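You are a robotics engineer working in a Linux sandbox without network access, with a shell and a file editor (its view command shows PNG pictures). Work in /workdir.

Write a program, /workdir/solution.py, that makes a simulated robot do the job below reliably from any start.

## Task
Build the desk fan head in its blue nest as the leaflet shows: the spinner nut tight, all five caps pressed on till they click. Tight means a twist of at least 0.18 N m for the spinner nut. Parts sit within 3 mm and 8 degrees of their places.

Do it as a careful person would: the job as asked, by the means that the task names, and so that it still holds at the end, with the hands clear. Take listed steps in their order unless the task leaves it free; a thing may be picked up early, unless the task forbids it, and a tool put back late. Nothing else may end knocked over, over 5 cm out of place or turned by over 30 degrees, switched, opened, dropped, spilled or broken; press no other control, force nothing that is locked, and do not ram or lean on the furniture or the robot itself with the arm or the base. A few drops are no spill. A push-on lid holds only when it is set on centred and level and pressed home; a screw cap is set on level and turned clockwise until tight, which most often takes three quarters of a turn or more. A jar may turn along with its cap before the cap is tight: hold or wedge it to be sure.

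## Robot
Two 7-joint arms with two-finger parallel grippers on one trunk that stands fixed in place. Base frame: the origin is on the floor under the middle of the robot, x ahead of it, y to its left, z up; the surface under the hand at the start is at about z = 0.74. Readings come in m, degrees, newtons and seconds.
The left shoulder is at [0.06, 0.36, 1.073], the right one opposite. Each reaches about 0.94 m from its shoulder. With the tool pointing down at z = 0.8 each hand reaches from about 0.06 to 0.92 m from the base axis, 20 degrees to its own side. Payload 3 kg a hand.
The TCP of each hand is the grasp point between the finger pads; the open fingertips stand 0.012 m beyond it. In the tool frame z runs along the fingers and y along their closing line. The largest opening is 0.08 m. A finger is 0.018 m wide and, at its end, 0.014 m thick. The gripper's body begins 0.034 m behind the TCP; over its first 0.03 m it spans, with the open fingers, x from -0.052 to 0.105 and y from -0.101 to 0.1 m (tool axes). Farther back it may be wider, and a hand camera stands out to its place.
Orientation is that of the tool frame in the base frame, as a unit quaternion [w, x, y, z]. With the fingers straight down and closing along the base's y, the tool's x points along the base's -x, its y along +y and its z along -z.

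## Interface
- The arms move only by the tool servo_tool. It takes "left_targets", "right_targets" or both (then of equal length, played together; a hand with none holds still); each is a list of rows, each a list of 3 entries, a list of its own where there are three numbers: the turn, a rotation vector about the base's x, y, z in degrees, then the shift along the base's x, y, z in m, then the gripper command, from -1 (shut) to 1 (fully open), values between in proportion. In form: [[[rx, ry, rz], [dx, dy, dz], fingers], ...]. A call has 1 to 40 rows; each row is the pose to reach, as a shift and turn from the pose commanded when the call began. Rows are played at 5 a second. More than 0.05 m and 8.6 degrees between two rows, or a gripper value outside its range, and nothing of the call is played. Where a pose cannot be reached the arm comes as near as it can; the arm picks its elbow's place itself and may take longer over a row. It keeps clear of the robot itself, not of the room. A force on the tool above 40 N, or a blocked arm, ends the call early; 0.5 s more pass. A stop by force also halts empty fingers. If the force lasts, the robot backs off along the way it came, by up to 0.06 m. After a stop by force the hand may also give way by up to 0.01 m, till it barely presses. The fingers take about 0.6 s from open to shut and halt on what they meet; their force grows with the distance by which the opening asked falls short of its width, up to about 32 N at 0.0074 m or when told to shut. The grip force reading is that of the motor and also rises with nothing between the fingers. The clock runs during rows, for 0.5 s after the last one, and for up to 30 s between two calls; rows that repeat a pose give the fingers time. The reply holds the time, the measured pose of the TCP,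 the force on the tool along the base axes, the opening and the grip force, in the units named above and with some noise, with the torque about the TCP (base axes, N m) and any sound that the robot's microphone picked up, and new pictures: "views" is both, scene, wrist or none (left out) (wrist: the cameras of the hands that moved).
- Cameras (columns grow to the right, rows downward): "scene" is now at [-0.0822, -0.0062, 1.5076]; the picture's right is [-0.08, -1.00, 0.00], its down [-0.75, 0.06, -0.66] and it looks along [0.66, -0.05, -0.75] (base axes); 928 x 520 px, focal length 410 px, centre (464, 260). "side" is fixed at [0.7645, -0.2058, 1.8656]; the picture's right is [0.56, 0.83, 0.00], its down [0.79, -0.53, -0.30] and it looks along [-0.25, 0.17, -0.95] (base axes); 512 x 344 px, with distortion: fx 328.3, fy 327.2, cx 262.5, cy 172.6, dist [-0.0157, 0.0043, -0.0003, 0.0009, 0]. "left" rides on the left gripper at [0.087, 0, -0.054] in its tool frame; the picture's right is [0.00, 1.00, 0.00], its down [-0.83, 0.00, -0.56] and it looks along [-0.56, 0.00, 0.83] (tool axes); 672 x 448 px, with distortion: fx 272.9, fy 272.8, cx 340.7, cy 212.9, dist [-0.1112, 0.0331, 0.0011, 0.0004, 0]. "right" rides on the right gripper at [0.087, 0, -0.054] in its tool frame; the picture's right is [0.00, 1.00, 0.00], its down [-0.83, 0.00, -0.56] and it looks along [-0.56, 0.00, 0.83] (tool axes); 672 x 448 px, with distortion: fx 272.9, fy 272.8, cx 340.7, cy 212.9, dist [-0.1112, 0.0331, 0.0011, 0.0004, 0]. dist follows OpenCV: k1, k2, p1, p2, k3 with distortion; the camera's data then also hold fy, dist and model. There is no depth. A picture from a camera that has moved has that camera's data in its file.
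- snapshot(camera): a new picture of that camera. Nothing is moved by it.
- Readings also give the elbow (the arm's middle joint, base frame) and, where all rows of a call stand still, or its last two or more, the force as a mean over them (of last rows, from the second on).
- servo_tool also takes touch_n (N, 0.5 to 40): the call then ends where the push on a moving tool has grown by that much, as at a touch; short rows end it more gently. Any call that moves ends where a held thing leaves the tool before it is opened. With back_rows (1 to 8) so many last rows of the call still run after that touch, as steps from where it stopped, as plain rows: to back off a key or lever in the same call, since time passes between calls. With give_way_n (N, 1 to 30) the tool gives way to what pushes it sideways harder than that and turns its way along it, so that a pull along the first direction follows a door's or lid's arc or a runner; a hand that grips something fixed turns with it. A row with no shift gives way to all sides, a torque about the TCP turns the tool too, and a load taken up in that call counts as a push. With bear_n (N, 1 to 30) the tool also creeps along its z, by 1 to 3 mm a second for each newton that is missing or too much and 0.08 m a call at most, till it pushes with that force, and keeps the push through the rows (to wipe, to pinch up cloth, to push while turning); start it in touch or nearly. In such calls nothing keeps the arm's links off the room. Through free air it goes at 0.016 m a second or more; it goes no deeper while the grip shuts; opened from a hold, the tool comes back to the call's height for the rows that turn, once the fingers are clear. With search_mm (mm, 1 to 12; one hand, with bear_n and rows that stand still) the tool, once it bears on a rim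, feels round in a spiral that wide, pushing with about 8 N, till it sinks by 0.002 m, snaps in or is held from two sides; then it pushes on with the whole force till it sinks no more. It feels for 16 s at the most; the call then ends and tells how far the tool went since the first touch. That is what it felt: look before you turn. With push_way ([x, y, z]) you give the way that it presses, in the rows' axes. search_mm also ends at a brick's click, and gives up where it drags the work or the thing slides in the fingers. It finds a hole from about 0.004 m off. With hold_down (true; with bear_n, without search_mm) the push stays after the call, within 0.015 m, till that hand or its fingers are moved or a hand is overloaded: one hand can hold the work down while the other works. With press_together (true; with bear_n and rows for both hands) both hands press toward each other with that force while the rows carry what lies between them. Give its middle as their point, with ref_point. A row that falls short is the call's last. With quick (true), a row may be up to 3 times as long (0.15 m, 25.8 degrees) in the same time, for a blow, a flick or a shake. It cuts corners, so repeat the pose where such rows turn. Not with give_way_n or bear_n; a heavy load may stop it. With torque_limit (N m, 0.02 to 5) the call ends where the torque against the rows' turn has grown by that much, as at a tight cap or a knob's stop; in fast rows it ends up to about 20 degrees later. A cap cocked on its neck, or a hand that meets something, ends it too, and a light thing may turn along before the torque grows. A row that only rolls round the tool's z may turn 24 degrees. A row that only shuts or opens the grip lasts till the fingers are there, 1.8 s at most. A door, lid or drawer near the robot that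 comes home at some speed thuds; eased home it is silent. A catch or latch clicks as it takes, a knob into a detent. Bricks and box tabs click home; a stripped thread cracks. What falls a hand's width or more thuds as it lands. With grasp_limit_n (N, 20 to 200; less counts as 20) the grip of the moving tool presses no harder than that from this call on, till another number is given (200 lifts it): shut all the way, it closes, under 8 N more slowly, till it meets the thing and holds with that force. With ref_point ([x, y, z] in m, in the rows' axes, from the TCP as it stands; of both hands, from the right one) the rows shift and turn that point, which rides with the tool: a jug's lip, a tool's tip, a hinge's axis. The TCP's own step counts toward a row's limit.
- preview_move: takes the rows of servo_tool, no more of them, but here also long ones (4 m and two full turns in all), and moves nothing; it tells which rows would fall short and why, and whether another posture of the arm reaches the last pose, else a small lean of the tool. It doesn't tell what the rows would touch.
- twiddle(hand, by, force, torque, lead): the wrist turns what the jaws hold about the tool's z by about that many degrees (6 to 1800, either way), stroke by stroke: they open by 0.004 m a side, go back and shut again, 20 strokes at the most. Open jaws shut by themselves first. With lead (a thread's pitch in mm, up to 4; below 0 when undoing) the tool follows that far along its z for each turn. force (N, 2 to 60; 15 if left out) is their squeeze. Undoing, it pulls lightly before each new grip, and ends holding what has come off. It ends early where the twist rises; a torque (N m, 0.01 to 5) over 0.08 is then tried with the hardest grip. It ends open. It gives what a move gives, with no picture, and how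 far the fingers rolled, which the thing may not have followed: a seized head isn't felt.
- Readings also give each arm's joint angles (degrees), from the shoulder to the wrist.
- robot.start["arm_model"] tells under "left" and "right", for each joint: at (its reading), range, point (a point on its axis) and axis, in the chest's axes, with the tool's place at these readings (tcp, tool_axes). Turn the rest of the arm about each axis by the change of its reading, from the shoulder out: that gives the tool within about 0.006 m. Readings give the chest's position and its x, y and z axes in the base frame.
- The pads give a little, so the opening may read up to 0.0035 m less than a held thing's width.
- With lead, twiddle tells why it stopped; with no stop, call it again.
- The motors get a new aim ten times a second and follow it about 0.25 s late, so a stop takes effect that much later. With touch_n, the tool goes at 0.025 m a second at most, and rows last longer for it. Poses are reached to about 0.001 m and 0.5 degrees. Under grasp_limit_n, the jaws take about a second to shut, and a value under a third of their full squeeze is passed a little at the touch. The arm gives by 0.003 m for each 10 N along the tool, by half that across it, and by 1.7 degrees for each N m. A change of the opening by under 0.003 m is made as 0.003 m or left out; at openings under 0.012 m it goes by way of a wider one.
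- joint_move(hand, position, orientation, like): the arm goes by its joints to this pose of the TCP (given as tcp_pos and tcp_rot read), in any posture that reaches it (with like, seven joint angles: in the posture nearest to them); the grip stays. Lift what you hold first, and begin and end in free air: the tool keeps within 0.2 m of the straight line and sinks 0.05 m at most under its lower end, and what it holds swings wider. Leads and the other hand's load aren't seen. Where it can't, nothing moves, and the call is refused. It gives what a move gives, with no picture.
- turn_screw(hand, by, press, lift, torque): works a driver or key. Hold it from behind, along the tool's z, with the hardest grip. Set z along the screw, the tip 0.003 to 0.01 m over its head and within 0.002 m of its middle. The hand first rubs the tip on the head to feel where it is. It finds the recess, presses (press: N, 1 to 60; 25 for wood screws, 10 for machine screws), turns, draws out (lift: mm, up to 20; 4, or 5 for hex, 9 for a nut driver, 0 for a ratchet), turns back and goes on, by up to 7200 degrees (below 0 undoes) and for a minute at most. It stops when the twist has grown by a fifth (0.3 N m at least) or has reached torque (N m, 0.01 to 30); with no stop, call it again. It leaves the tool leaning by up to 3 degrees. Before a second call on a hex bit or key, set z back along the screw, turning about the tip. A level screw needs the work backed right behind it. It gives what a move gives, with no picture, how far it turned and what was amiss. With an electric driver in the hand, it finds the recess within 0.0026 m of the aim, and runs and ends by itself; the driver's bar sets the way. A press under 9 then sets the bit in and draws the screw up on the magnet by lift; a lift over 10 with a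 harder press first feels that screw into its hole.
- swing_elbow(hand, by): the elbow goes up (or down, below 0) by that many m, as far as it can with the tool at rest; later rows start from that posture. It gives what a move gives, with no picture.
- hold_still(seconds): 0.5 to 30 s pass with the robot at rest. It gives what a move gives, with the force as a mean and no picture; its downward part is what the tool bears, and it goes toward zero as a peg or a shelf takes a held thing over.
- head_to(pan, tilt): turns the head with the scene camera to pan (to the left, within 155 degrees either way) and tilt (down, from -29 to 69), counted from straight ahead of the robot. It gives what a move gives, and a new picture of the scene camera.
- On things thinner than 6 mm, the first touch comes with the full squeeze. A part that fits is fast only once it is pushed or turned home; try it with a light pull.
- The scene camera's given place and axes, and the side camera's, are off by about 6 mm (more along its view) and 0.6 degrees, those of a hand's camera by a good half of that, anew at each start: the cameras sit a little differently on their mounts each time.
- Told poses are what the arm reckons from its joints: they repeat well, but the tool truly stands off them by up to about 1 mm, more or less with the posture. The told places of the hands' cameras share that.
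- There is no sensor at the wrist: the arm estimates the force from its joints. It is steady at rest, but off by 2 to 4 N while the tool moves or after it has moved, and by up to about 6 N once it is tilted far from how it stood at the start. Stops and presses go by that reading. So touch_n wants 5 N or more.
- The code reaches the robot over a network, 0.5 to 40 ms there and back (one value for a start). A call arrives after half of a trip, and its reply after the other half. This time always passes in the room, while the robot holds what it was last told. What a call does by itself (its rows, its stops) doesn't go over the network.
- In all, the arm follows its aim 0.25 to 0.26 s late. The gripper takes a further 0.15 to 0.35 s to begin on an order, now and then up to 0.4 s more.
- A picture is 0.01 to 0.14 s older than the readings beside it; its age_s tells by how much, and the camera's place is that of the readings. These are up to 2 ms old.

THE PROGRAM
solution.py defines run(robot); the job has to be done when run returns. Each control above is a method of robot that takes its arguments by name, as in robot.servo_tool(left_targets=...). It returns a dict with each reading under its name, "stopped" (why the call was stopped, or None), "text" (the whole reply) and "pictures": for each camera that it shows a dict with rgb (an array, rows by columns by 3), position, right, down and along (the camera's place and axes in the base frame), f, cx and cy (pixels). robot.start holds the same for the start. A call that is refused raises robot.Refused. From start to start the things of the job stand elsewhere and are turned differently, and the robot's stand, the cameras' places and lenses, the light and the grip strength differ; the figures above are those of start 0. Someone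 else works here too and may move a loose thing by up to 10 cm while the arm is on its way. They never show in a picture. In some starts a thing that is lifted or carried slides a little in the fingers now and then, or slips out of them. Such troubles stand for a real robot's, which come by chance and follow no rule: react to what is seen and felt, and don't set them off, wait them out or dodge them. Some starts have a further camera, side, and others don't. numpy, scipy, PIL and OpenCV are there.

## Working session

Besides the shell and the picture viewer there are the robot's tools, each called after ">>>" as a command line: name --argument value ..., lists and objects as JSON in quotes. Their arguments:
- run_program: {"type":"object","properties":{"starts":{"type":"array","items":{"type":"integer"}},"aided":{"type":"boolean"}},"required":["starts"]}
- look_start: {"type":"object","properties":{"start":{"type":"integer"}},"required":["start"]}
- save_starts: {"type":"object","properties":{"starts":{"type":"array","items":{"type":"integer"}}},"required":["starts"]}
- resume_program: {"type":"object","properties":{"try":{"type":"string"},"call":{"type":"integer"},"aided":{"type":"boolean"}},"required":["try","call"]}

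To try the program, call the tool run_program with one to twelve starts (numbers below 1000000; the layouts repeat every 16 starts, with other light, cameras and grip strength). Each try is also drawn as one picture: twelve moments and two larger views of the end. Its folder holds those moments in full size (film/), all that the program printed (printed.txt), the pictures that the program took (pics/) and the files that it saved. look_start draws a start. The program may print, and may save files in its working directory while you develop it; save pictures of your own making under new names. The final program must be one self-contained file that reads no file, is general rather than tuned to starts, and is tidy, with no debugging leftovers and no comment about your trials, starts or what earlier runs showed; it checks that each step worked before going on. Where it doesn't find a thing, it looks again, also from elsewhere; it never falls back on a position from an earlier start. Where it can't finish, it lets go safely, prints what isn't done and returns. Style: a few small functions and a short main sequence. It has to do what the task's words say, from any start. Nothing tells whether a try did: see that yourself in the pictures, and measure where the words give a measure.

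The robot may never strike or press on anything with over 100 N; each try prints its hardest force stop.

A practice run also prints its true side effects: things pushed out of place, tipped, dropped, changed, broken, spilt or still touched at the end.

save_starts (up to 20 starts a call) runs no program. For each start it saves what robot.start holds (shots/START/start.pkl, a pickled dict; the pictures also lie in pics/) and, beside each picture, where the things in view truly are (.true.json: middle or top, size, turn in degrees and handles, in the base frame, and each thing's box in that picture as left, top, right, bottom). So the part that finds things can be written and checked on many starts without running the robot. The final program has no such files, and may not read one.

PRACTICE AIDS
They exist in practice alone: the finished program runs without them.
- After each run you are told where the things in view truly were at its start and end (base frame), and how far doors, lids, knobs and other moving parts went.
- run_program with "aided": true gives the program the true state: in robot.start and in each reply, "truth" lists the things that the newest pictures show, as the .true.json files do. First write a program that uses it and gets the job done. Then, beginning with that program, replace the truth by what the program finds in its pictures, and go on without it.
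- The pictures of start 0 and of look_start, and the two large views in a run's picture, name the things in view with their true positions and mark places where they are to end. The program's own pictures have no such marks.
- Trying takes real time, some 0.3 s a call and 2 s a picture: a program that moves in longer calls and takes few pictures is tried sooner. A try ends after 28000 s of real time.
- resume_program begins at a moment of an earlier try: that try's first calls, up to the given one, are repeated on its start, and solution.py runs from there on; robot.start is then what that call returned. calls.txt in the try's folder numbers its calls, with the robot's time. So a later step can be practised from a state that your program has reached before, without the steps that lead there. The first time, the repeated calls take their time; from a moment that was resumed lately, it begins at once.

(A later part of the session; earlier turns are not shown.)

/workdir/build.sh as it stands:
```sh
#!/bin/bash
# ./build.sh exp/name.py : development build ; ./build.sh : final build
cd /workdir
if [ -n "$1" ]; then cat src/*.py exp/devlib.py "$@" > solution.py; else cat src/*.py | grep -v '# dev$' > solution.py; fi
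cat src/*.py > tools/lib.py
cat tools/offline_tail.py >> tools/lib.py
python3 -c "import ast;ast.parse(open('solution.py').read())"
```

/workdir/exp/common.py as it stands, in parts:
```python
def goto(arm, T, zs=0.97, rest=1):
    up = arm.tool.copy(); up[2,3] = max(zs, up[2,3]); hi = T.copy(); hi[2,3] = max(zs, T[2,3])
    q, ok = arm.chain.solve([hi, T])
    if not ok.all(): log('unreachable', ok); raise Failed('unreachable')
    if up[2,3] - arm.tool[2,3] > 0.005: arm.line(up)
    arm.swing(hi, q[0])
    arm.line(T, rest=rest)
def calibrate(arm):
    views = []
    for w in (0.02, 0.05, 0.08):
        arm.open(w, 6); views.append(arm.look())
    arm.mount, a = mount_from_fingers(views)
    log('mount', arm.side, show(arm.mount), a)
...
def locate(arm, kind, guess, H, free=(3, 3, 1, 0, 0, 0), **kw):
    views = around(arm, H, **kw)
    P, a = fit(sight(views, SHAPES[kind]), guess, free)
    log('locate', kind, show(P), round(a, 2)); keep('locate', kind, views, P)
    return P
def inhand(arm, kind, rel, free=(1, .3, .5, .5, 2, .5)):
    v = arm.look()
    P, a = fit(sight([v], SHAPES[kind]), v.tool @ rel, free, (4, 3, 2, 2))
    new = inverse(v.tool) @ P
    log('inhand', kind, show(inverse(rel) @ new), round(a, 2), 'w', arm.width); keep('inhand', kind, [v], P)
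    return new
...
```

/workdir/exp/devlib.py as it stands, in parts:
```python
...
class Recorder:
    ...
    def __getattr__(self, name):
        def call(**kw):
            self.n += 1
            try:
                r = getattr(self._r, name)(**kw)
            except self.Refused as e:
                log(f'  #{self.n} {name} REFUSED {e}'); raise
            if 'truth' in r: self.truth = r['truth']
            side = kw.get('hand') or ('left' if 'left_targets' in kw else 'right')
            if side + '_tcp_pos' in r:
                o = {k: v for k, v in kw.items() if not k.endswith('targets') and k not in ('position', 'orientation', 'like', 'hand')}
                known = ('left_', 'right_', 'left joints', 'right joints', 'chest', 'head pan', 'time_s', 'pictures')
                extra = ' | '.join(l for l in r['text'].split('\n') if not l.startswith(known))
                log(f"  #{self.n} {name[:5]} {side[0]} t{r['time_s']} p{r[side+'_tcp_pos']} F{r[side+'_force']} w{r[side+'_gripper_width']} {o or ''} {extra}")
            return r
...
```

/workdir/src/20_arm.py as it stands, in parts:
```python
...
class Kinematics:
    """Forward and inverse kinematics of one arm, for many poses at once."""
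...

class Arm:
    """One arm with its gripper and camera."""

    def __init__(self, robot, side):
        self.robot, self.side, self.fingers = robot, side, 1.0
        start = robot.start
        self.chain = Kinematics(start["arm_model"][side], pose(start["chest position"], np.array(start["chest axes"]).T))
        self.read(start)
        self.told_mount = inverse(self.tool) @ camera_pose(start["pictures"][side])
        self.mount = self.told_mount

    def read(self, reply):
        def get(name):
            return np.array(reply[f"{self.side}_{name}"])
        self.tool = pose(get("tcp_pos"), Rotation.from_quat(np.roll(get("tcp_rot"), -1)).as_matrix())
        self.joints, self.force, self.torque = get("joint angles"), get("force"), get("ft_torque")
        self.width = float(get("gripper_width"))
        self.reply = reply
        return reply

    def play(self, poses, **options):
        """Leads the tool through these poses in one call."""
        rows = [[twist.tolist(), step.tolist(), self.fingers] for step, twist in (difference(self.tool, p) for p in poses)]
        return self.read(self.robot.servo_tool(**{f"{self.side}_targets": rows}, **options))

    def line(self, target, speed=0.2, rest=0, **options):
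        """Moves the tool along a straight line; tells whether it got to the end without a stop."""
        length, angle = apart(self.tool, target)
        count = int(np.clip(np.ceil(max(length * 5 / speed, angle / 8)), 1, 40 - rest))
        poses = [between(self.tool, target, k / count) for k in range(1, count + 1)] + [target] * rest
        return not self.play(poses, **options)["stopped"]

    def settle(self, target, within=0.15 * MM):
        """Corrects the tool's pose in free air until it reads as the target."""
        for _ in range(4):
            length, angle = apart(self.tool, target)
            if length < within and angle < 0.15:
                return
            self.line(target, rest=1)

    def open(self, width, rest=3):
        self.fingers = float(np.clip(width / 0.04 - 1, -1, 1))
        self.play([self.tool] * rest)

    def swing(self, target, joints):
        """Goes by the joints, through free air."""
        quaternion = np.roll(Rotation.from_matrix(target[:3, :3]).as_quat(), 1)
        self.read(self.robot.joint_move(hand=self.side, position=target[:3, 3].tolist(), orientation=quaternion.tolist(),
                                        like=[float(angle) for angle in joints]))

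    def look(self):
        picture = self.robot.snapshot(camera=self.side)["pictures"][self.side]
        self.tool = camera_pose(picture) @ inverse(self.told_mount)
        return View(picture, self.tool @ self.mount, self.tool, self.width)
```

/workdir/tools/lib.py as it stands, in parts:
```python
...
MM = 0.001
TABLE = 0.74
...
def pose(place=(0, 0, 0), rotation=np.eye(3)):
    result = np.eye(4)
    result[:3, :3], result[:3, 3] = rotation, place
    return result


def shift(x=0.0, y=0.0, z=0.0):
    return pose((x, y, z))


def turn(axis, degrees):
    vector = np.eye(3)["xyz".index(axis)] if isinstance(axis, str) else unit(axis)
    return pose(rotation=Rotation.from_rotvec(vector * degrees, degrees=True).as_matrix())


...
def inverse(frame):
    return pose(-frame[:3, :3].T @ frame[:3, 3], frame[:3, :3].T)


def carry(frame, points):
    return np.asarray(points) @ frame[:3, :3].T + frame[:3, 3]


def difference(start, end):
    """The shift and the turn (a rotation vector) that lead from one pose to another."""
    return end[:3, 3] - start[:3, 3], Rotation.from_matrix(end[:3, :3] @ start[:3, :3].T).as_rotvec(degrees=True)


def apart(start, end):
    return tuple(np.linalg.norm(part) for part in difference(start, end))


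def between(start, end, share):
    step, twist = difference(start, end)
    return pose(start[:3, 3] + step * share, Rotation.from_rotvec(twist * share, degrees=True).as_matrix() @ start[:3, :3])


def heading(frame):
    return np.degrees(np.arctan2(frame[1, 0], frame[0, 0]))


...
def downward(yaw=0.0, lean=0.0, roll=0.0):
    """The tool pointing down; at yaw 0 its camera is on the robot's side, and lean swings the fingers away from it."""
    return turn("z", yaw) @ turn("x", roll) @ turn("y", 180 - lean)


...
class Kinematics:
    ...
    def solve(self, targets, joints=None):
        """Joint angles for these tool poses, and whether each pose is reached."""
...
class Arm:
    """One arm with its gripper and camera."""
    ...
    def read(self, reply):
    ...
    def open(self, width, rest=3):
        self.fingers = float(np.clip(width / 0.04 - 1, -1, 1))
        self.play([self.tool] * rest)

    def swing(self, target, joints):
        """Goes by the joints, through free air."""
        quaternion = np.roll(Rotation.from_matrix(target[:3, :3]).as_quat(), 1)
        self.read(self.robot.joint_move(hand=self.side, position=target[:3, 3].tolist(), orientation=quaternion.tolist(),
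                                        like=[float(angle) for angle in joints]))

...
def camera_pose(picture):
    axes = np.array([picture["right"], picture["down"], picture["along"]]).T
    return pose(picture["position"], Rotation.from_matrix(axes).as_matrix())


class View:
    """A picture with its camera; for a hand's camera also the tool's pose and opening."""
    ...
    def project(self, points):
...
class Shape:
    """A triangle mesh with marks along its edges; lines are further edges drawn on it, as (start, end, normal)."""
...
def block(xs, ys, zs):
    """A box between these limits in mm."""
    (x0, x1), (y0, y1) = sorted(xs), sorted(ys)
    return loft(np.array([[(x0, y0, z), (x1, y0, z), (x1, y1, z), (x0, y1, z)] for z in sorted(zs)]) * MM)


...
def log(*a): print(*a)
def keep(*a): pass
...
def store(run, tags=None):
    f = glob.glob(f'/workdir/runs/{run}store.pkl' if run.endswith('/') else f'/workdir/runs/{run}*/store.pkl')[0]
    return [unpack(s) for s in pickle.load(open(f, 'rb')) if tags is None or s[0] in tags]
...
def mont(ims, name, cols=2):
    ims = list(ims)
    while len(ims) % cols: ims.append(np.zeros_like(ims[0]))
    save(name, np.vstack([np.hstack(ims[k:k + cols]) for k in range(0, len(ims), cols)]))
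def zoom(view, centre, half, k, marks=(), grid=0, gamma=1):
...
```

```bash
cd /workdir && cat > tools/lg.sh <<'E'
#!/bin/bash
# compact log of a run: lg.sh RUN [all]
f=$(ls -d /workdir/runs/$1*/ | head -1)log.txt
if [ -n "$2" ]; then sed -E 's/  #/#/; s/servo r //; s/ +$//; s/, /,/g' $f; else grep -v '^  #' $f; fi
E
chmod +x tools/lg.sh; tools/lg.sh 009 all | awk '/^#/{ if ($0 ~ /0\.7[456][0-9]*\] F|0\.8[0-6][0-9]*\] F|stop/) print; next} {print}' | cut -c1-170
```

```text
mount left [ 85.76   0.8  -51.57] ypr [ 90.14  -0.   -34.29] 0.9194731725468771
mount right [ 85.5    3.32 -53.98] ypr [ 89.92  -0.11 -34.3 ] 0.9648655795734842
#36 t54.4 p[0.4202,-0.2499,0.7568] F[0.2,-0.7,-0.1] w0.0202
#37 t55.4 p[0.4201,-0.25,0.7568] F[1.0,0.9,0.0] w0.0202
#38 t56.3 p[0.4197,-0.25,0.7574] F[-0.8,-0.4,1.0] w0.0202
#39 t57.2 p[0.4195,-0.2499,0.7573] F[0.2,-2.5,1.3] w0.0202
#40 t58.1 p[0.4205,-0.2498,0.7566] F[-2.3,-1.1,1.7] w0.0202
#41 t59.2 p[0.4204,-0.2501,0.7566] F[-2.5,-1.0,1.9] w0.0202
#42 t60.4 p[0.4196,-0.2502,0.7546] F[1.0,-0.7,1.6] w0.0202
#43 t61.5 p[0.4203,-0.2503,0.7538] F[0.9,-1.5,1.1] w0.0202
#44 t62.6 p[0.4202,-0.2504,0.753] F[-1.0,-1.1,0.7] w0.0202
#45 t63.5 p[0.4196,-0.2495,0.7526] F[0.1,0.0,-0.5] w0.0202  stops so far: 1,the hardest at 40 N | stopped in row 2 (right hand): the force on the tool passed its limit at
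#46 t65.6 p[0.4196,-0.2493,0.7527] F[0.1,-0.1,-0.4] w0.0797  stops so far: 1,the hardest at 40 N
#47 t67.5 p[0.4193,-0.2494,0.97] F[1.7,-1.0,1.5] w0.0797  stops so far: 1,the hardest at 40 N
#48 joint r t70.2 p[0.6753,-0.0346,0.9705] F[-0.4,-0.3,0.4] w0.0797  stops so far: 1,the hardest at 40 N
#49 t71.7 p[0.6748,-0.035,0.8793] F[1.9,-0.2,1.6] w0.0797  stops so far: 1,the hardest at 40 N
#51 t73.0 p[0.6745,-0.1057,0.8802] F[-0.7,-2.3,1.0] w0.0797  stops so far: 1,the hardest at 40 N
#53 t74.4 p[0.6042,-0.0701,0.8802] F[0.0,-0.2,-0.3] w0.0797  stops so far: 1,the hardest at 40 N
locate back [605.82 -70.19 739.72] ypr [-0.14 -0.09 -0.09] 0.79
#55 t75.6 p[0.6049,-0.0704,0.9703] F[1.2,-0.6,-1.0] w0.0797  stops so far: 1,the hardest at 40 N
#56 joint r t76.9 p[0.5047,-0.0363,0.9705] F[0.2,-1.1,3.1] w0.0797  stops so far: 1,the hardest at 40 N
#57 t78.8 p[0.5054,-0.0381,0.793] F[-0.3,-2.5,2.1] w0.0797  stops so far: 1,the hardest at 40 N
#59 t80.2 p[0.5038,-0.1067,0.7936] F[0.5,-1.0,-0.9] w0.0797  stops so far: 1,the hardest at 40 N
#61 t81.5 p[0.435,-0.0722,0.7934] F[0.3,-1.2,-0.3] w0.0797  stops so far: 1,the hardest at 40 N
locate spacer [435.61 -71.6  739.38] ypr [ 0. -0.  0.] 0.74
#63 t82.9 p[0.4354,-0.0721,0.7528] F[0.9,-3.2,0.1] w0.0797  stops so far: 1,the hardest at 40 N
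#64 t83.8 p[0.4355,-0.0707,0.7529] F[0.3,-2.1,0.0] w0.0797  stops so far: 1,the hardest at 40 N
#65 t84.8 p[0.4353,-0.0717,0.7528] F[-0.4,0.5,1.3] w0.0797  stops so far: 1,the hardest at 40 N
#66 t85.7 p[0.4366,-0.0718,0.753] F[-1.6,0.5,0.8] w0.0797  stops so far: 1,the hardest at 40 N
#67 t86.6 p[0.4351,-0.0717,0.7526] F[1.3,-1.9,0.6] w0.0797  stops so far: 1,the hardest at 40 N
#68 t89.3 p[0.4351,-0.0716,0.7526] F[1.4,-1.9,0.4] w0.0231  stops so far: 1,the hardest at 40 N
#69 t90.6 p[0.4354,-0.0716,0.8036] F[-0.5,0.6,-0.1] w0.0231  stops so far: 1,the hardest at 40 N
inhand spacer [-0.03 -0.06  0.1 ] ypr [-0.    0.99 -0.04] 0.73 w 0.0231
#71 t92.2 p[0.4349,-0.0718,0.9701] F[0.3,0.2,0.3] w0.0231  stops so far: 1,the hardest at 40 N
#72 joint r t93.8 p[0.605,-0.0699,0.9695] F[-1.1,-1.0,0.6] w0.0231  stops so far: 1,the hardest at 40 N
#73 t95.1 p[0.6051,-0.0701,0.8695] F[0.5,-0.7,-0.1] w0.0231  stops so far: 1,the hardest at 40 N
#74 t96.0 p[0.6052,-0.0704,0.8684] F[0.2,0.1,1.7] w0.0231  stops so far: 1,the hardest at 40 N
#75 t96.9 p[0.6053,-0.069,0.869] F[0.3,-0.2,2.1] w0.0231  stops so far: 1,the hardest at 40 N
#76 t97.8 p[0.6053,-0.0702,0.869] F[-0.2,-0.8,0.0] w0.0231  stops so far: 1,the hardest at 40 N
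#77 t98.8 p[0.6043,-0.0702,0.8689] F[-0.8,0.3,2.4] w0.0231  stops so far: 1,the hardest at 40 N
#79 t99.9 p[0.6043,-0.0702,0.8671] F[0.7,-1.6,2.6] w0.0231  stops so far: 1,the hardest at 40 N
#80 t101.0 p[0.6054,-0.0702,0.865] F[-0.6,-1.0,0.4] w0.0231  stops so far: 1,the hardest at 40 N
#81 t102.2 p[0.6054,-0.0704,0.8631] F[-0.9,-1.7,0.8] w0.0231  stops so far: 1,the hardest at 40 N
#82 t103.3 p[0.6054,-0.0701,0.8611] F[-0.2,-1.2,2.7] w0.0231  stops so far: 1,the hardest at 40 N
#83 t105.6 p[0.6047,-0.0697,0.8354] F[0.4,-2.4,1.5] w0.0231 {'touch_n': 8} stops so far: 1,the hardest at 40 N
#84 t106.7 p[0.6057,-0.0698,0.8333] F[1.9,-1.6,2.5] w0.0231  stops so far: 1,the hardest at 40 N
#85 t107.8 p[0.6043,-0.0706,0.8327] F[0.1,-1.1,1.6] w0.0231  stops so far: 1,the hardest at 40 N
#86 t109.0 p[0.6062,-0.0697,0.8297] F[-0.2,-2.1,0.5] w0.0231  stops so far: 1,the hardest at 40 N
#87 t110.1 p[0.605,-0.0702,0.8281] F[0.1,-1.3,0.6] w0.0231  stops so far: 1,the hardest at 40 N
#88 t111.2 p[0.6049,-0.0703,0.8258] F[0.3,-0.4,-0.8] w0.0231  stops so far: 1,the hardest at 40 N
#89 t112.3 p[0.6049,-0.0705,0.8234] F[0.3,-0.3,-0.1] w0.0231  stops so far: 1,the hardest at 40 N
#90 t113.5 p[0.606,-0.0694,0.8226] F[0.4,-1.4,1.8] w0.0231  stops so far: 1,the hardest at 40 N
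#92 t115.4 p[0.606,-0.0695,0.8226] F[0.5,-1.7,1.9] w0.0401  stops so far: 1,the hardest at 40 N
#94 t116.3 p[0.6046,-0.0697,0.8798] F[1.3,0.2,-0.1] w0.0401  stops so far: 1,the hardest at 40 N
#95 t117.9 p[0.6046,-0.0699,0.8795] F[1.3,-1.2,1.3] w0.08  stops so far: 1,the hardest at 40 N
#96 t119.2 p[0.6752,-0.0356,0.8799] F[-1.4,-1.1,-1.0] w0.08  stops so far: 1,the hardest at 40 N
#98 t120.5 p[0.6746,-0.1049,0.8796] F[-0.9,-1.8,-0.4] w0.08  stops so far: 1,the hardest at 40 N
#100 t121.9 p[0.6048,-0.0707,0.8802] F[-0.9,-1.3,2.5] w0.08  stops so far: 1,the hardest at 40 N
locate spacer [606.16 -69.59 797.11] ypr [-0.14 -0.4  -0.36] 0.62
#102 t123.1 p[0.6047,-0.0703,0.97] F[1.7,-1.0,-0.7] w0.08  stops so far: 1,the hardest at 40 N
#103 joint r t124.6 p[0.5221,-0.265,0.9701] F[0.0,-1.8,0.5] w0.08  stops so far: 1,the hardest at 40 N
#104 t126.5 p[0.5228,-0.2643,0.7934] F[-0.3,-2.5,2.4] w0.08  stops so far: 1,the hardest at 40 N
#106 t127.9 p[0.5346,-0.3339,0.7929] F[-1.9,-2.3,1.2] w0.08  stops so far: 1,the hardest at 40 N
#108 t129.2 p[0.4597,-0.3121,0.7942] F[2.3,-0.6,0.8] w0.08  stops so far: 1,the hardest at 40 N
locate hub [ 460.76 -311.9   739.8 ] ypr [10.52 -0.   -0.  ] 0.87
#110 t130.6 p[0.4609,-0.3122,0.753] F[-1.0,-1.2,-0.4] w0.08  stops so far: 1,the hardest at 40 N
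#111 t131.5 p[0.4604,-0.3118,0.7539] F[1.5,0.3,-0.3] w0.08  stops so far: 1,the hardest at 40 N
#112 t132.5 p[0.4611,-0.3117,0.7533] F[1.8,-1.0,-0.2] w0.08  stops so far: 1,the hardest at 40 N
#113 t133.4 p[0.4603,-0.3121,0.7529] F[-0.1,-1.3,0.6] w0.08  stops so far: 1,the hardest at 40 N
#114 t134.3 p[0.4611,-0.3123,0.7527] F[0.6,-1.7,0.3] w0.08  stops so far: 1,the hardest at 40 N
#115 t136.4 p[0.4611,-0.3122,0.7526] F[0.6,-1.8,0.5] w0.0518  stops so far: 1,the hardest at 40 N
#116 t137.7 p[0.4608,-0.3114,0.804] F[-0.3,-1.9,0.5] w0.0518  stops so far: 1,the hardest at 40 N
inhand hub [-0.49 -0.49 -0.12] ypr [ 0.06 -0.13 -0.13] 0.86 w 0.0518
#118 t139.3 p[0.4607,-0.3113,0.9698] F[1.0,-1.1,-0.3] w0.0518  stops so far: 1,the hardest at 40 N
#119 joint r t141.4 p[0.6061,-0.0695,0.97] F[-0.9,-2.3,0.2] w0.0518  stops so far: 1,the hardest at 40 N
#120 t142.7 p[0.605,-0.0705,0.8689] F[-1.6,-0.7,0.3] w0.0518  stops so far: 1,the hardest at 40 N
#121 t143.6 p[0.607,-0.0698,0.8686] F[0.3,-1.1,1.6] w0.0518  stops so far: 1,the hardest at 40 N
#122 t144.5 p[0.6051,-0.07,0.8683] F[1.1,-1.0,0.6] w0.0518  stops so far: 1,the hardest at 40 N
#123 t145.5 p[0.6061,-0.0701,0.868] F[0.4,-1.1,0.0] w0.0518  stops so far: 1,the hardest at 40 N
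#124 t146.4 p[0.6061,-0.0704,0.869] F[0.7,-1.8,0.8] w0.0518  stops so far: 1,the hardest at 40 N
#126 t147.5 p[0.6053,-0.0701,0.8668] F[-0.3,-1.9,2.4] w0.0518  stops so far: 1,the hardest at 40 N
#127 t148.6 p[0.6064,-0.0704,0.8645] F[0.7,-2.4,1.7] w0.0518  stops so far: 1,the hardest at 40 N
#128 t149.8 p[0.6053,-0.0702,0.8626] F[0.1,-1.5,0.5] w0.0518  stops so far: 1,the hardest at 40 N
#129 t150.9 p[0.6059,-0.0693,0.8602] F[-1.9,-0.8,2.1] w0.0518  stops so far: 1,the hardest at 40 N
#130 t153.2 p[0.6062,-0.0699,0.8359] F[0.2,-2.7,1.4] w0.0518 {'touch_n': 8} stops so far: 1,the hardest at 40 N
#131 t154.3 p[0.6054,-0.0701,0.8341] F[1.4,-1.6,1.6] w0.0518  stops so far: 1,the hardest at 40 N
#132 t155.4 p[0.6062,-0.0705,0.8315] F[0.8,0.3,1.0] w0.0518  stops so far: 1,the hardest at 40 N
#133 t156.6 p[0.6064,-0.0704,0.8302] F[1.4,-0.7,2.4] w0.0518  stops so far: 1,the hardest at 40 N
#134 t157.7 p[0.6064,-0.0702,0.8302] F[1.8,-2.6,6.1] w0.0518  stops so far: 1,the hardest at 40 N
#135 t158.8 p[0.6064,-0.0702,0.8302] F[-2.1,-5.1,16.7] w0.0518  stops so far: 1,the hardest at 40 N
#137 t161.6 p[0.6063,-0.0703,0.8302] F[0.5,-1.5,0.4] w0.0698  stops so far: 1,the hardest at 40 N
#139 t162.6 p[0.6031,-0.0697,0.8716] F[-0.4,-1.8,-0.8] w0.0698  stops so far: 1,the hardest at 40 N
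#140 t164.1 p[0.6031,-0.0697,0.8717] F[-0.2,-2.1,-0.9] w0.0798  stops so far: 1,the hardest at 40 N
#141 t165.6 p[0.6757,-0.0349,0.8797] F[0.1,-2.1,0.6] w0.0798  stops so far: 1,the hardest at 40 N
#143 t166.9 p[0.6749,-0.1049,0.8808] F[1.4,-2.2,0.4] w0.0798  stops so far: 1,the hardest at 40 N
#145 t168.3 p[0.6047,-0.0702,0.8798] F[-0.4,-2.1,1.2] w0.0798  stops so far: 1,the hardest at 40 N
locate hub [606.1  -70.44 806.01] ypr [-0.55 -2.38 -0.84] 0.24
#147 t169.7 p[0.6747,-0.035,0.8797] F[0.1,-2.0,1.0] w0.0798  stops so far: 1,the hardest at 40 N
#149 t171.0 p[0.6747,-0.105,0.8803] F[1.8,-1.8,1.5] w0.0798  stops so far: 1,the hardest at 40 N
#151 t172.4 p[0.6046,-0.07,0.8801] F[1.9,0.2,-0.2] w0.0798  stops so far: 1,the hardest at 40 N
locate back [605.55 -70.14 739.99] ypr [-0.05 -0.03 -0.03] 0.76
cpu 1.2865958499999999
```

```bash
cd /workdir && python3 - <<'E'
s=open('exp/devlib.py').read()
s=s.replace("'time_s', 'pictures')","'time_s', 'pictures', 'stops so far')")
s=s.replace("""log(f"  #{self.n} {name[:5]} {side[0]} t{r['time_s']} p{r[side+'_tcp_pos']} F{r[side+'_force']} w{r[side+'_gripper_width']} {o or ''} {extra}")""","""log(f"  #{self.n} {name[:3]} {side[0]} t{r['time_s']:.0f} p{np.round(np.array(r[side+'_tcp_pos'])*1000,1).tolist()} F{r[side+'_force']} w{r[side+'_gripper_width']*1000:.1f} {o or ''} {extra}")""")
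open('exp/devlib.py','w').write(s)
E
sed -i 's/servo r //; s/ser r //' tools/lg.sh
cat > exp/e2.py <<'E'
def experiment(robot):
    L, R = Arm(robot, 'left'), Arm(robot, 'right')
    goto(L, shift(0.4, 0.45, 1.05) @ downward())
    R.swing(shift(0.6, -0.07, 0.95) @ downward(), R.chain.solve([shift(0.6, -0.07, 0.95) @ downward()])[0][0])
    cmd = np.array([0.6, -0.07, 0.95])
    def go(pts, **kw):
        nonlocal cmd
        pts = np.array(pts, float) * MM
        R.read(robot.servo_tool(right_targets=[[[0, 0, 0], p.tolist(), 1.0] for p in pts], **kw)); cmd = cmd + pts[-1]
        return ((R.tool[:3, 3] - cmd) * 1e3).round(1).tolist()
    def lin(d, n, rest=0): return [np.array(d) * k / n for k in range(1, n + 1)] + [np.array(d)] * rest
    log('start', go(lin((0, 0, 0), 2))); log(R.reply['text'])
    log('down', go(lin((0, 0, -50), 3)), go(lin((0, 0, 0), 3)), go(lin((0, 0, 0), 10)))
    for n in (1, 4, 12):
        for d in ((0, 0, 10), (10, 0, 0), (0, 10, 0)):
            log('n', n, d, [go(lin(np.array(d) * s, n)) for s in (1, -1, 1, -1, 1, -1)])
    for d in ((0.25, 0, 0), (0, 0.25, 0), (0, 0, 0.25)):
        log('tiny', d, [go(lin(np.array(d) * s, 1))[int(np.argmax(d))] for s in [1] * 10 + [-1] * 10])
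    for amp in (1.5, 3):
        out = []
        for k in range(6):
            go(lin(np.random.uniform(-8, 8, 3), 1))
            out.append(go([amp * (1 - j / 12) * np.array([np.cos(j * 1.57), np.sin(j * 1.57), np.cos(j * 1.57 + .8)]) for j in range(13)]))
        log('dither', amp, out)
    log('touch', [go(lin((0, 0, 10 * s), 2), touch_n=8) for s in (1, -1, 1, -1)])
E
./build.sh exp/common.py exp/e2.py
```

```text
(no output)
```

>>> run_program --starts '[0]'

```text
start 0: the program ran to its end; ended at 194 s after 149 calls; force stops 0; side effects: none; picture: runs/010_start0/film.png
truly, at the start (base frame, m): spacer ring middle [0.434, -0.072, 0.744], turned -28.0 degrees; impeller hub middle [0.46, -0.312, 0.746], turned 11.0 degrees; fan blade middle [0.483, 0.357, 0.752], turned -51.0 degrees; fan blade middle [0.471, 0.265, 0.769], turned 0.0 degrees; fan blade middle [0.471, 0.215, 0.769], turned 0.0 degrees; fan blade middle [0.471, 0.165, 0.769], turned 0.0 degrees; fan blade middle [0.471, 0.115, 0.769], turned 0.0 degrees; fan blade middle [0.512, -0.211, 0.748], turned 132.0 degrees; clamp disc middle [0.484, -0.549, 0.744], turned -75.0 degrees; rim ring middle [0.705, 0.139, 0.755], turned -102.0 degrees; wire front guard middle [0.685, -0.282, 0.759], turned 89.0 degrees; spinner nut middle [0.468, -0.382, 0.748], turned -65.0 degrees; stud cap middle [0.548, 0.099, 0.747], turned -74.0 degrees; stud cap middle [0.404, -0.192, 0.747], turned 44.0 degrees; stud cap middle [0.484, -0.1, 0.747], turned 122.0 degrees; stud cap middle [0.56, -0.311, 0.747], turned 62.0 degrees
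truly, at the end (base frame, m): spacer ring middle [0.434, -0.072, 0.744], turned -28.0 degrees; impeller hub middle [0.46, -0.312, 0.746], turned 11.0 degrees; fan blade middle [0.483, 0.357, 0.752], turned -51.0 degrees; fan blade middle [0.471, 0.265, 0.769], turned 0.0 degrees; fan blade middle [0.471, 0.215, 0.769], turned 0.0 degrees; fan blade middle [0.471, 0.165, 0.769], turned 0.0 degrees; fan blade middle [0.471, 0.115, 0.769], turned 0.0 degrees; fan blade middle [0.512, -0.211, 0.748], turned 132.0 degrees; clamp disc middle [0.484, -0.549, 0.744], turned -75.0 degrees; rim ring middle [0.705, 0.139, 0.755], turned -102.0 degrees; wire front guard middle [0.685, -0.282, 0.759], turned 89.0 degrees; spinner nut middle [0.468, -0.382, 0.748], turned -65.0 degrees; stud cap middle [0.548, 0.099, 0.747], turned -74.0 degrees; stud cap middle [0.404, -0.192, 0.747], turned 44.0 degrees; stud cap middle [0.484, -0.1, 0.747], turned 122.0 degrees; stud cap middle [0.56, -0.311, 0.747], turned 62.0 degrees
```

```bash
cd /workdir && tools/lg.sh 010 | sed 's/, /,/g'; cd tools; cat > t2.py <<'E'
from lib import *
S=store('009',['hand']); ims=[]
for tag,v,T in S:
    marks=[]
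    for b in (block((-32,32),(-101,101),(-100,-34)),block((-52,105),(-20,20),(-64,-34))):
        s=Shape([b],spacing=4*MM); marks.append((v.project(carry(T,s.marks)),(255,0,0)))
    ims.append(zoom(v,v.project(carry(T,(0,0,-0.05))),(170,125),2,marks))
mont(ims,'a.png',2)
E
python3 t2.py
```

```text
start [0.0,0.4,0.0]
time_s: 7.0
left_tcp_pos: [0.3999,0.4495,1.0504]
left_tcp_rot: [0.002,0.003,1.0,0.0]
left_force: [1.3,-0.6,2.1]
left_mean force: [1.32,-0.61,2.07]
left_ft_torque: [0.22,0.19,-0.1]
left_gripper_width: 0.08
left_grip_force: 0.0
left_joint angles: [-12.3,-34.4,-2.4,154.8,-1.5,59.3,-13.8]
left_elbow: [-0.049,0.3401,1.3799]
right_tcp_pos: [0.6,-0.0696,0.95]
right_tcp_rot: [0.0,0.0,1.0,0.0]
right_force: [-0.2,-2.6,2.0]
right_mean force: [-0.55,-2.14,1.47]
right_ft_torque: [0.12,0.07,0.05]
right_gripper_width: 0.08
right_grip_force: 0.2
right_joint angles: [23.6,18.9,4.9,111.9,-2.1,49.2,29.7]
right_elbow: [0.2219,-0.2809,1.3449]
right joints allow a turn about the tool's z of: [90.0,-270.0]
chest position: [0.0001,0.0002,1.073]
chest axes: [[1.0,0.0,0.0],[0.0,1.0,0.0],[0.0,0.0,1.0]]
head pan,tilt: [-4.4,48.6]
down [-0.3,0.4,0.3] [-0.3,0.3,0.3] [-0.3,0.3,0.3]
n 1 (0,0,10) [[-0.4,0.2,-0.4],[0.4,0.5,0.7],[0.4,0.2,0.1],[0.2,0.0,0.2],[0.2,0.0,0.0],[0.1,0.1,0.6]]
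n 1 (10,0,0) [[-0.1,0.0,0.2],[0.3,0.4,0.0],[-0.9,-0.4,0.1],[0.3,0.5,-0.1],[-0.5,-0.2,-0.1],[0.2,0.2,-0.1]]
n 1 (0,10,0) [[-0.1,-0.3,0.2],[-0.2,0.3,-0.3],[0.0,-0.5,0.0],[-0.2,0.8,-0.3],[0.1,-0.1,-0.1],[-0.3,0.5,-0.4]]
n 4 (0,0,10) [[-0.2,0.4,-0.3],[-0.3,0.4,-0.3],[0.2,0.2,0.4],[0.1,0.3,-0.2],[0.0,0.1,0.0],[-0.2,0.4,0.1]]
n 4 (10,0,0) [[-0.2,-0.5,0.1],[0.2,0.3,-0.4],[0.3,-0.2,-0.2],[-0.5,0.8,0.0],[-0.2,-0.3,-0.2],[-0.1,0.2,-0.1]]
n 4 (0,10,0) [[0.5,0.1,0.6],[-0.2,0.1,-0.3],[-0.3,0.1,0.5],[0.5,0.2,0.0],[0.4,-0.3,0.0],[0.3,-0.4,-0.3]]
n 12 (0,0,10) [[-0.2,-0.2,-0.1],[-0.2,0.1,0.0],[-0.2,0.0,0.0],[-0.3,0.2,-0.3],[0.0,0.4,0.2],[-0.1,0.3,0.5]]
n 12 (10,0,0) [[-0.2,-0.3,-0.4],[0.1,0.3,0.0],[-0.4,-0.3,-0.1],[-0.1,0.2,0.0],[0.3,-0.4,-0.1],[0.5,0.6,-0.2]]
n 12 (0,10,0) [[0.1,0.0,0.2],[0.7,0.3,-0.2],[0.4,-0.6,-0.7],[0.0,0.1,-0.3],[0.2,0.1,0.2],[0.3,0.7,-0.3]]
tiny (0.25,0,0) [-0.0,-0.3,-0.5,0.0,-0.2,-0.5,-0.7,-1.0,-0.0,-0.3,-0.0,0.1,-0.5,-0.2,-0.0,0.3,0.5,-0.5,-0.2,0.0]
tiny (0,0.25,0) [0.2,-0.1,-0.3,-0.6,-0.8,0.1,-0.3,-0.5,-0.8,-1.0,-0.8,-0.5,-0.3,0.0,0.3,0.6,-0.3,0.0,0.3,0.5]
tiny (0,0,0.25) [-0.5,0.0,-0.2,-0.5,-0.7,-1.0,-0.0,-0.4,-0.6,-0.9,-0.6,-0.4,-0.1,0.1,-0.7,-0.5,-0.2,0.0,0.3,0.5]
dither 1.5 [[0.6,-0.0,0.0],[-0.1,0.5,0.0],[-0.1,-0.2,-0.4],[-0.4,0.4,-0.1],[-0.0,-0.2,0.3],[0.3,0.6,0.3]]
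dither 3 [[-0.0,0.1,-0.2],[-0.6,-0.1,0.2],[0.2,-0.2,0.1],[-0.4,0.5,0.3],[0.0,-0.5,-0.2],[-0.3,-0.5,-0.4]]
touch [[-0.4,0.1,0.4],[-0.3,-0.0,0.3],[-0.1,-0.1,0.4],[-0.1,-0.0,0.2]]
cpu 0.17200305999999999
```

View /workdir/tmp/a.png

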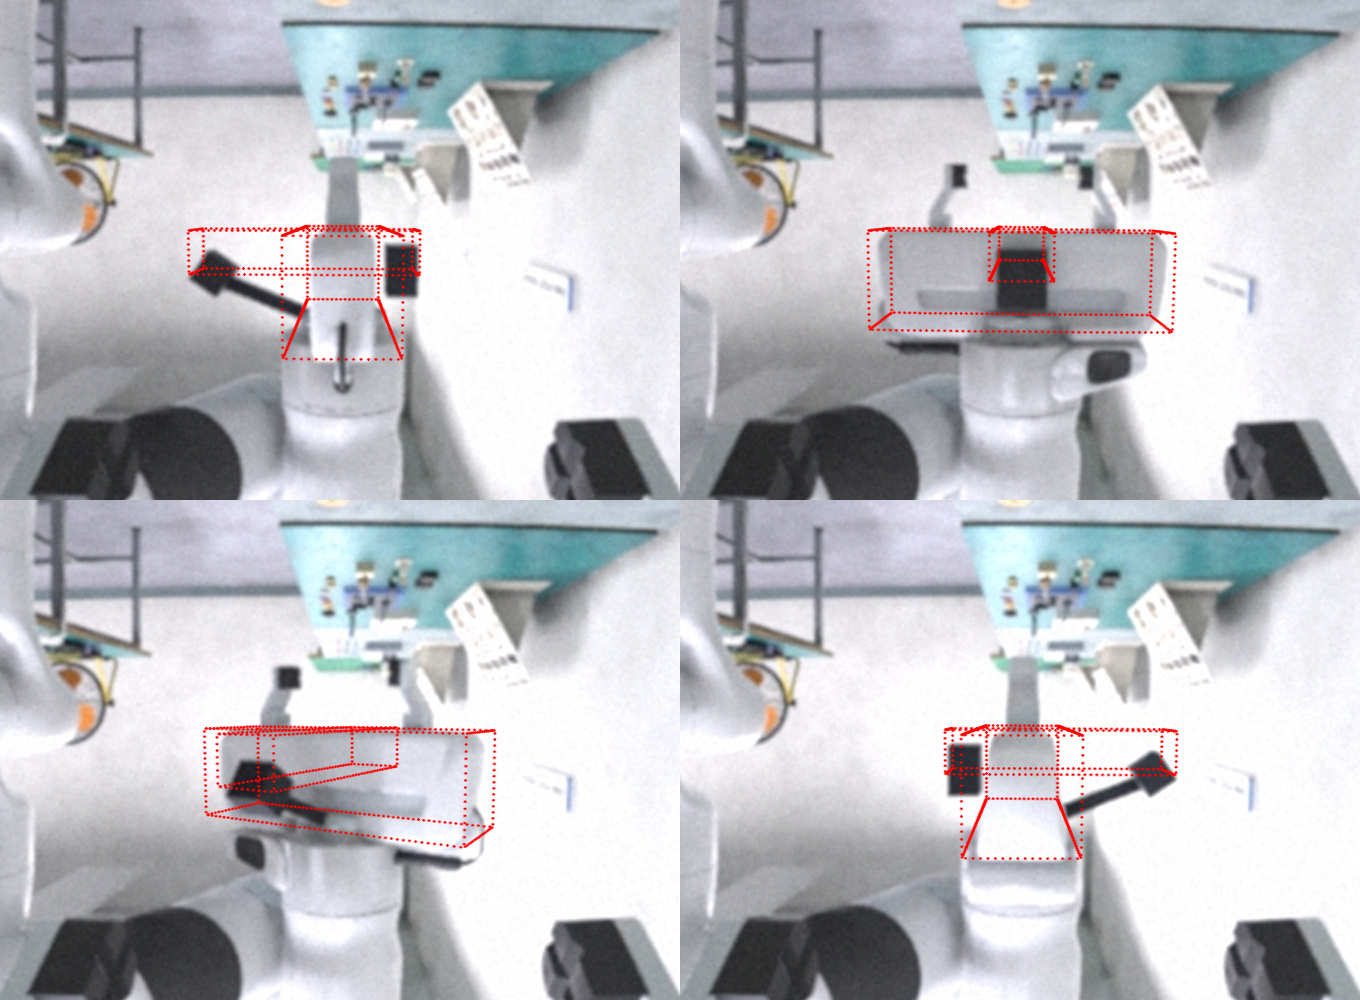

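```bash
cd /workdir && python3 - <<'E'
s=open('src/20_arm.py').read()
a=s.index('class Arm:')
s=s[:a]+'''class Arm:
    """One arm with its gripper and camera. tool is the measured pose, aim the commanded one."""

    def __init__(self, robot, side):
        self.robot, self.side, self.fingers = robot, side, 1.0
        start = robot.start
        self.chain = Kinematics(start["arm_model"][side], pose(start["chest position"], np.array(start["chest axes"]).T))
        self.read(start)
        self.told_mount = inverse(self.tool) @ camera_pose(start["pictures"][side])
        self.mount = self.told_mount

    def read(self, reply, aim=None):
        def get(name):
            return np.array(reply[f"{self.side}_{name}"])
        self.tool = pose(get("tcp_pos"), Rotation.from_quat(np.roll(get("tcp_rot"), -1)).as_matrix())
        self.joints, self.force, self.torque = get("joint angles"), get("force"), get("ft_torque")
        self.width, self.reply = float(get("gripper_width")), reply
        self.aim = self.tool if aim is None or reply.get("stopped") else aim
        return not reply.get("stopped")

    def play(self, poses, **options):
        """Leads the tool through these poses in one call; tells whether it got to the end without a stop."""
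        rows = [[twist.tolist(), step.tolist(), self.fingers] for step, twist in (difference(self.aim, p) for p in poses)]
        return self.read(self.robot.servo_tool(**{f"{self.side}_targets": rows}, **options), poses[-1])

    def line(self, target, speed=0.2, rest=0, **options):
        """Moves the tool along a straight line."""
        length, angle = apart(self.aim, target)
        count = int(np.clip(np.ceil(max(length * 5 / speed, angle / 8)), 1, 40 - rest))
        return self.play([between(self.aim, target, k / count) for k in range(1, count + 1)] + [target] * rest, **options)

    def open(self, width, rest=3):
        self.fingers = float(np.clip(width / 0.04 - 1, -1, 1))
        self.play([self.aim] * rest)

    def swing(self, target, joints):
        """Goes by the joints, through free air."""
        quaternion = np.roll(Rotation.from_matrix(target[:3, :3]).as_quat(), 1)
        return self.read(self.robot.joint_move(hand=self.side, position=target[:3, 3].tolist(), orientation=quaternion.tolist(),
                                               like=[float(angle) for angle in joints]), target)

    def look(self):
        picture = self.robot.snapshot(camera=self.side)["pictures"][self.side]
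        self.tool = camera_pose(picture) @ inverse(self.told_mount)
        return View(picture, self.tool @ self.mount, self.tool, self.width)
'''
open('src/20_arm.py','w').write(s)
E
cat >> exp/common.py <<'E'
def mm(v): return (np.array(v) * 1e3).round(1).tolist()
def note(arm): return ' | '.join(l for l in arm.reply['text'].split('\n') if not l.startswith(('left', 'right', 'chest', 'head pan', 'time_s', 'pictures', 'stops so')))
def take(R, kind, xy, yaw=0, free=0, height=0.0135, tyaw=0):
    P = shift(*xy, TABLE) @ turn('z', yaw)
    G = P @ shift(z=height) @ downward(tyaw)
    R.open(0.08)
    P = locate(R, kind, P, shift(z=0.04) @ G, (3, 3, 1, 0, 0, free))
    G = P @ shift(z=height) @ downward(tyaw)
    R.line(shift(z=0.004) @ G, 0.1); R.line(G, 0.01, rest=1)
    R.open(0, 6); rel = inverse(R.tool) @ P; R.line(shift(z=0.05) @ G, rest=2)
    rel = shift(y=-rel[1, 3]) @ rel
    return inhand(R, kind, rel, (.7, .3, .3, .5, 1, .5))
def setup(robot, both=False):
    L, R = Arm(robot, 'left'), Arm(robot, 'right')
    goto(L, shift(0.4, 0.45, 1.05) @ downward()); goto(R, shift(0.5, -0.15, 1.05) @ downward())
    if both: calibrate(L)
    calibrate(R)
    H = shift(0.605, -0.07, 0.88) @ downward()
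    B = locate(R, 'back', shift(0.6054, -0.0702, 0.74), H, (2, 2, 1, .1, .1, 1))
    return L, R, H, B
def spacer_on(R, B, H):
    rel = take(R, 'spacer', (0.4348, -0.072))
    goto(R, B @ shift(z=0.116) @ inverse(rel)); R.line(B @ shift(z=0.068) @ inverse(rel), 0.025, touch_n=8)
    log('spacer', mm((inverse(B) @ R.tool @ rel)[:3, 3])); R.open(0.04, 5); R.line(H)
E
cat > exp/e3.py <<'E'
def experiment(robot):
    L, R, H, B = setup(robot)
    spacer_on(R, B, H)
    rel = take(R, 'hub', (0.46, -0.312), 10.5, 5)
    at = lambda x, y, z, yaw=0: B @ shift(x * MM, y * MM, z * MM) @ turn('z', yaw) @ inverse(rel)
    where = lambda: (mm((inverse(B) @ R.tool @ rel)[:3, 3]), R.force.tolist())
    goto(R, at(0, 0, 116)); R.line(at(0, 0, 84), 0.025, touch_n=8)
    for mode in ('plain', 'search', 'wiggle'):
      for x, y, yaw in ((0, 0, 0), (0, 0, 0), (.6, 0, 0), (-.6, 0, 0), (0, .6, 0), (0, -.6, 0), (0, 0, 4), (.8, .8, -3))[(mode != 'plain') * 2:]:
        R.swing(at(x, y, 84, yaw), R.joints)
        R.line(at(x, y, 70, yaw), 0.01, touch_n=6); out = [where(), note(R)[:30]]
        if where()[0][2] > 74 and mode == 'search':
            t = R.reply['time_s']; R.play([R.aim] * 2, bear_n=8, search_mm=2); out += [where(), round(R.reply['time_s'] - t), note(R)]
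        if where()[0][2] > 74 and mode == 'wiggle':
            z = where()[0][2]
            R.play([at(x + 1.2 * k / 16 * np.cos(k * .9), y + 1.2 * k / 16 * np.sin(k * .9), z, yaw + 4 * np.sin(k * 1.3)) for k in range(17)] + [at(x, y, z, yaw)], bear_n=5); out += [where(), note(R)]
        log(mode, (x, y, yaw), *out)
        R.line(shift(z=0.084 - where()[0][2] * MM) @ R.aim, 0.03)
      inhand(R, 'hub', rel)
E
./build.sh exp/common.py exp/e3.py
```

```text
(no output)
```

>>> run_program --starts '[0]'

```text
start 0: the program ran to its end; ended at 256 s after 130 calls; force stops 0; side effects: fh hub is still touched; picture: runs/011_start0/film.png
truly, at the start (base frame, m): spacer ring middle [0.434, -0.072, 0.744], turned -28.0 degrees; impeller hub middle [0.46, -0.312, 0.746], turned 11.0 degrees; fan blade middle [0.483, 0.357, 0.752], turned -51.0 degrees; fan blade middle [0.471, 0.265, 0.769], turned 0.0 degrees; fan blade middle [0.471, 0.215, 0.769], turned 0.0 degrees; fan blade middle [0.471, 0.165, 0.769], turned 0.0 degrees; fan blade middle [0.471, 0.115, 0.769], turned 0.0 degrees; fan blade middle [0.512, -0.211, 0.748], turned 132.0 degrees; clamp disc middle [0.484, -0.549, 0.744], turned -75.0 degrees; rim ring middle [0.705, 0.139, 0.755], turned -102.0 degrees; wire front guard middle [0.685, -0.282, 0.759], turned 89.0 degrees; spinner nut middle [0.468, -0.382, 0.748], turned -65.0 degrees; stud cap middle [0.548, 0.099, 0.747], turned -74.0 degrees; stud cap middle [0.404, -0.192, 0.747], turned 44.0 degrees; stud cap middle [0.484, -0.1, 0.747], turned 122.0 degrees; stud cap middle [0.56, -0.311, 0.747], turned 62.0 degrees
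truly, at the end (base frame, m): spacer ring middle [0.605, -0.07, 0.802], turned -28.0 degrees; impeller hub middle [0.605, -0.069, 0.83], turned -3.0 degrees; fan blade middle [0.483, 0.357, 0.752], turned -51.0 degrees; fan blade middle [0.471, 0.265, 0.769], turned 0.0 degrees; fan blade middle [0.471, 0.215, 0.769], turned 0.0 degrees; fan blade middle [0.471, 0.165, 0.769], turned 0.0 degrees; fan blade middle [0.471, 0.115, 0.769], turned 0.0 degrees; fan blade middle [0.512, -0.211, 0.748], turned 132.0 degrees; clamp disc middle [0.484, -0.549, 0.744], turned -75.0 degrees; rim ring middle [0.705, 0.139, 0.755], turned -102.0 degrees; wire front guard middle [0.685, -0.282, 0.759], turned 89.0 degrees; spinner nut middle [0.468, -0.382, 0.748], turned -65.0 degrees; stud cap middle [0.548, 0.099, 0.747], turned -74.0 degrees; stud cap middle [0.404, -0.192, 0.747], turned 44.0 degrees; stud cap middle [0.484, -0.1, 0.747], turned 122.0 degrees; stud cap middle [0.56, -0.311, 0.747], turned 62.0 degrees
```

```bash
cd /workdir && tools/lg.sh 011 | sed 's/, /,/g'
```

```text
mount right [ 85.54   3.31 -54.  ] ypr [ 89.91  -0.11 -34.3 ] 0.9696390240161926
locate back [605.64 -70.   739.92] ypr [-0.1  -0.07  0.02] 0.8
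locate spacer [435.52 -71.38 739.52] ypr [-0. -0.  0.] 0.72
inhand spacer [-0.16  0.01 -0.15] ypr [ 0.    0.64 -0.02] 0.77 w 0.0231
spacer [-0.0,-0.1,67.7]
locate hub [ 460.73 -311.87  739.63] ypr [10.52 -0.   -0.  ] 0.79
inhand hub [-0.58  0.01 -0.11] ypr [ 0.03 -0.19 -0.02] 0.88 w 0.0518
plain (0,0,0) ([0.1,-0.4,77.1],[-0.2,-0.7,0.5]) stopped in row 7 (right hand):
plain (0,0,0) ([0.3,-0.7,78.1],[2.4,-1.5,1.2]) stopped in row 6 (right hand):
plain (0.6,0,0) ([0.1,-0.4,77.1],[1.1,-0.9,2.7]) stopped in row 6 (right hand):
plain (-0.6,0,0) ([0.1,-0.5,77.3],[0.1,-0.8,0.8]) stopped in row 7 (right hand):
plain (0,0.6,0) ([0.2,0.8,78.3],[0.8,-2.4,1.4]) stopped in row 6 (right hand):
plain (0,-0.6,0) ([-0.2,-0.4,77.0],[-0.3,-1.2,1.6]) stopped in row 6 (right hand):
plain (0,0,4) ([0.1,-0.2,77.1],[0.4,0.2,-0.8]) stopped in row 8 (right hand):
plain (0.8,0.8,-3) ([1.0,0.9,78.1],[1.1,-0.7,1.6]) stopped in row 6 (right hand):
inhand hub [-0.06 -0.06  0.12] ypr [-0.03 -0.05 -0.03] 0.83 w 0.0518
search (0.6,0,0) ([0.9,-0.1,78.1],[0.2,-0.4,2.9]) stopped in row 6 (right hand): ([-0.1,0.1,76.7],[1.7,-2.5,9.4]) 17 the right tool went since the first touch: [-0.0012,0.0001,-0.0013]
search (-0.6,0,0) ([-0.4,-0.1,76.8],[1.6,-0.5,0.3]) stopped in row 7 (right hand): ([-0.3,0.1,76.8],[-2.8,-1.4,8.2]) 17 the right tool went since the first touch: [-0.0001,0.0003,0.0]
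search (0,0.6,0) ([-0.1,0.3,76.9],[-1.0,-0.5,1.0]) stopped in row 7 (right hand): ([0.4,0.3,76.9],[-3.0,-4.9,10.7]) 17 the right tool went since the first touch: [0.0005,-0.0001,0.0]
search (0,-0.6,0) ([0.9,-0.6,77.8],[0.7,-1.2,-0.7]) stopped in row 7 (right hand): ([-0.0,0.2,76.5],[-0.4,-6.2,8.1]) 17 the right tool went since the first touch: [-0.0009,0.0008,-0.0014]
search (0,0,4) ([-0.2,0.4,76.4],[2.0,-1.8,2.0]) stopped in row 7 (right hand): ([0.7,0.2,76.5],[-0.9,-2.7,1.1]) 8 the right tool went since the first touch: [0.0008,0.0002,0.0] | stopped in row 2 (right hand): it sank and bears again,or is held from two sides; the commanded pose is now the measured one
search (0.8,0.8,-3) ([0.8,0.8,77.5],[1.4,-0.2,2.8]) stopped in row 6 (right hand): ([0.1,0.1,76.6],[2.1,-5.8,9.4]) 17 the right tool went since the first touch: [-0.0012,-0.001,-0.0013]
inhand hub [-0.08 -0.04  0.69] ypr [-0.03  0.72 -0.05] 0.85 w 0.0518
wiggle (0.6,0,0) ([0.9,0.1,77.3],[-0.2,-2.1,1.4]) stopped in row 7 (right hand): ([0.6,0.3,76.4],[2.0,-1.2,5.1]) 
wiggle (-0.6,0,0) ([-0.4,0.4,77.5],[0.9,-1.1,1.6]) stopped in row 7 (right hand): ([-0.3,-0.0,76.3],[1.1,-1.6,5.8]) 
wiggle (0,0.6,0) ([0.5,0.8,77.6],[0.9,-2.1,3.0]) stopped in row 7 (right hand): ([-0.1,0.3,76.3],[2.1,-1.3,4.6]) 
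wiggle (0,-0.6,0) ([0.7,-0.3,77.4],[0.2,0.9,2.3]) stopped in row 7 (right hand): ([-0.2,-0.5,76.3],[-0.3,-0.3,3.9]) 
wiggle (0,0,4) ([-0.1,-0.3,76.2],[-0.6,-1.1,1.3]) stopped in row 6 (right hand): ([0.3,0.3,76.1],[0.1,-0.9,4.1]) 
wiggle (0.8,0.8,-3) ([1.2,0.9,77.2],[0.7,-1.7,2.2]) stopped in row 7 (right hand): ([0.7,0.2,76.0],[0.4,-4.4,5.4]) 
inhand hub [-0.22 -0.01  0.89] ypr [-0.    1.32 -0.01] 0.84 w 0.0518
cpu 0.99157429
```

```bash
cd /workdir && cat > exp/e3.py <<'E'
def experiment(robot):
    L, R, H, B = setup(robot)
    spacer_on(R, B, H)
    rel = take(R, 'hub', (0.46, -0.312), 10.5, 5)
    at = lambda x, y, z, yaw=0: B @ shift(x * MM, y * MM, z * MM) @ turn('z', yaw) @ inverse(rel)
    def where():
        P = inverse(B) @ R.tool @ rel; return mm(P[:3, 3]), round(heading(P), 1), R.force.tolist(), R.torque.tolist(), note(R)[:150]
    goto(R, at(0, 0, 116)); R.line(at(0, 0, 84), 0.025, touch_n=8)
    for yaw in (-20, -10, 10, 20, 30, 0):
        R.swing(at(0, 0, 84, yaw), R.joints)
        R.line(at(0, 0, 74, yaw), 0.01, touch_n=6); log(yaw, where())
        if yaw == 30: keep('v', R.look())
        if yaw: R.line(shift(z=0.084 - where()[0][2] * MM) @ R.aim, 0.03)
    for f in (5, 10, 15, 20, 25, 30):
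        R.play([R.aim] * 10, bear_n=f); log(f, where())
    inhand(R, 'hub', rel)
    R.open(0.07, 5); R.aim = R.tool; R.line(H); keep('v', R.look())
E
./build.sh exp/common.py exp/e3.py
```

```text
(no output)
```

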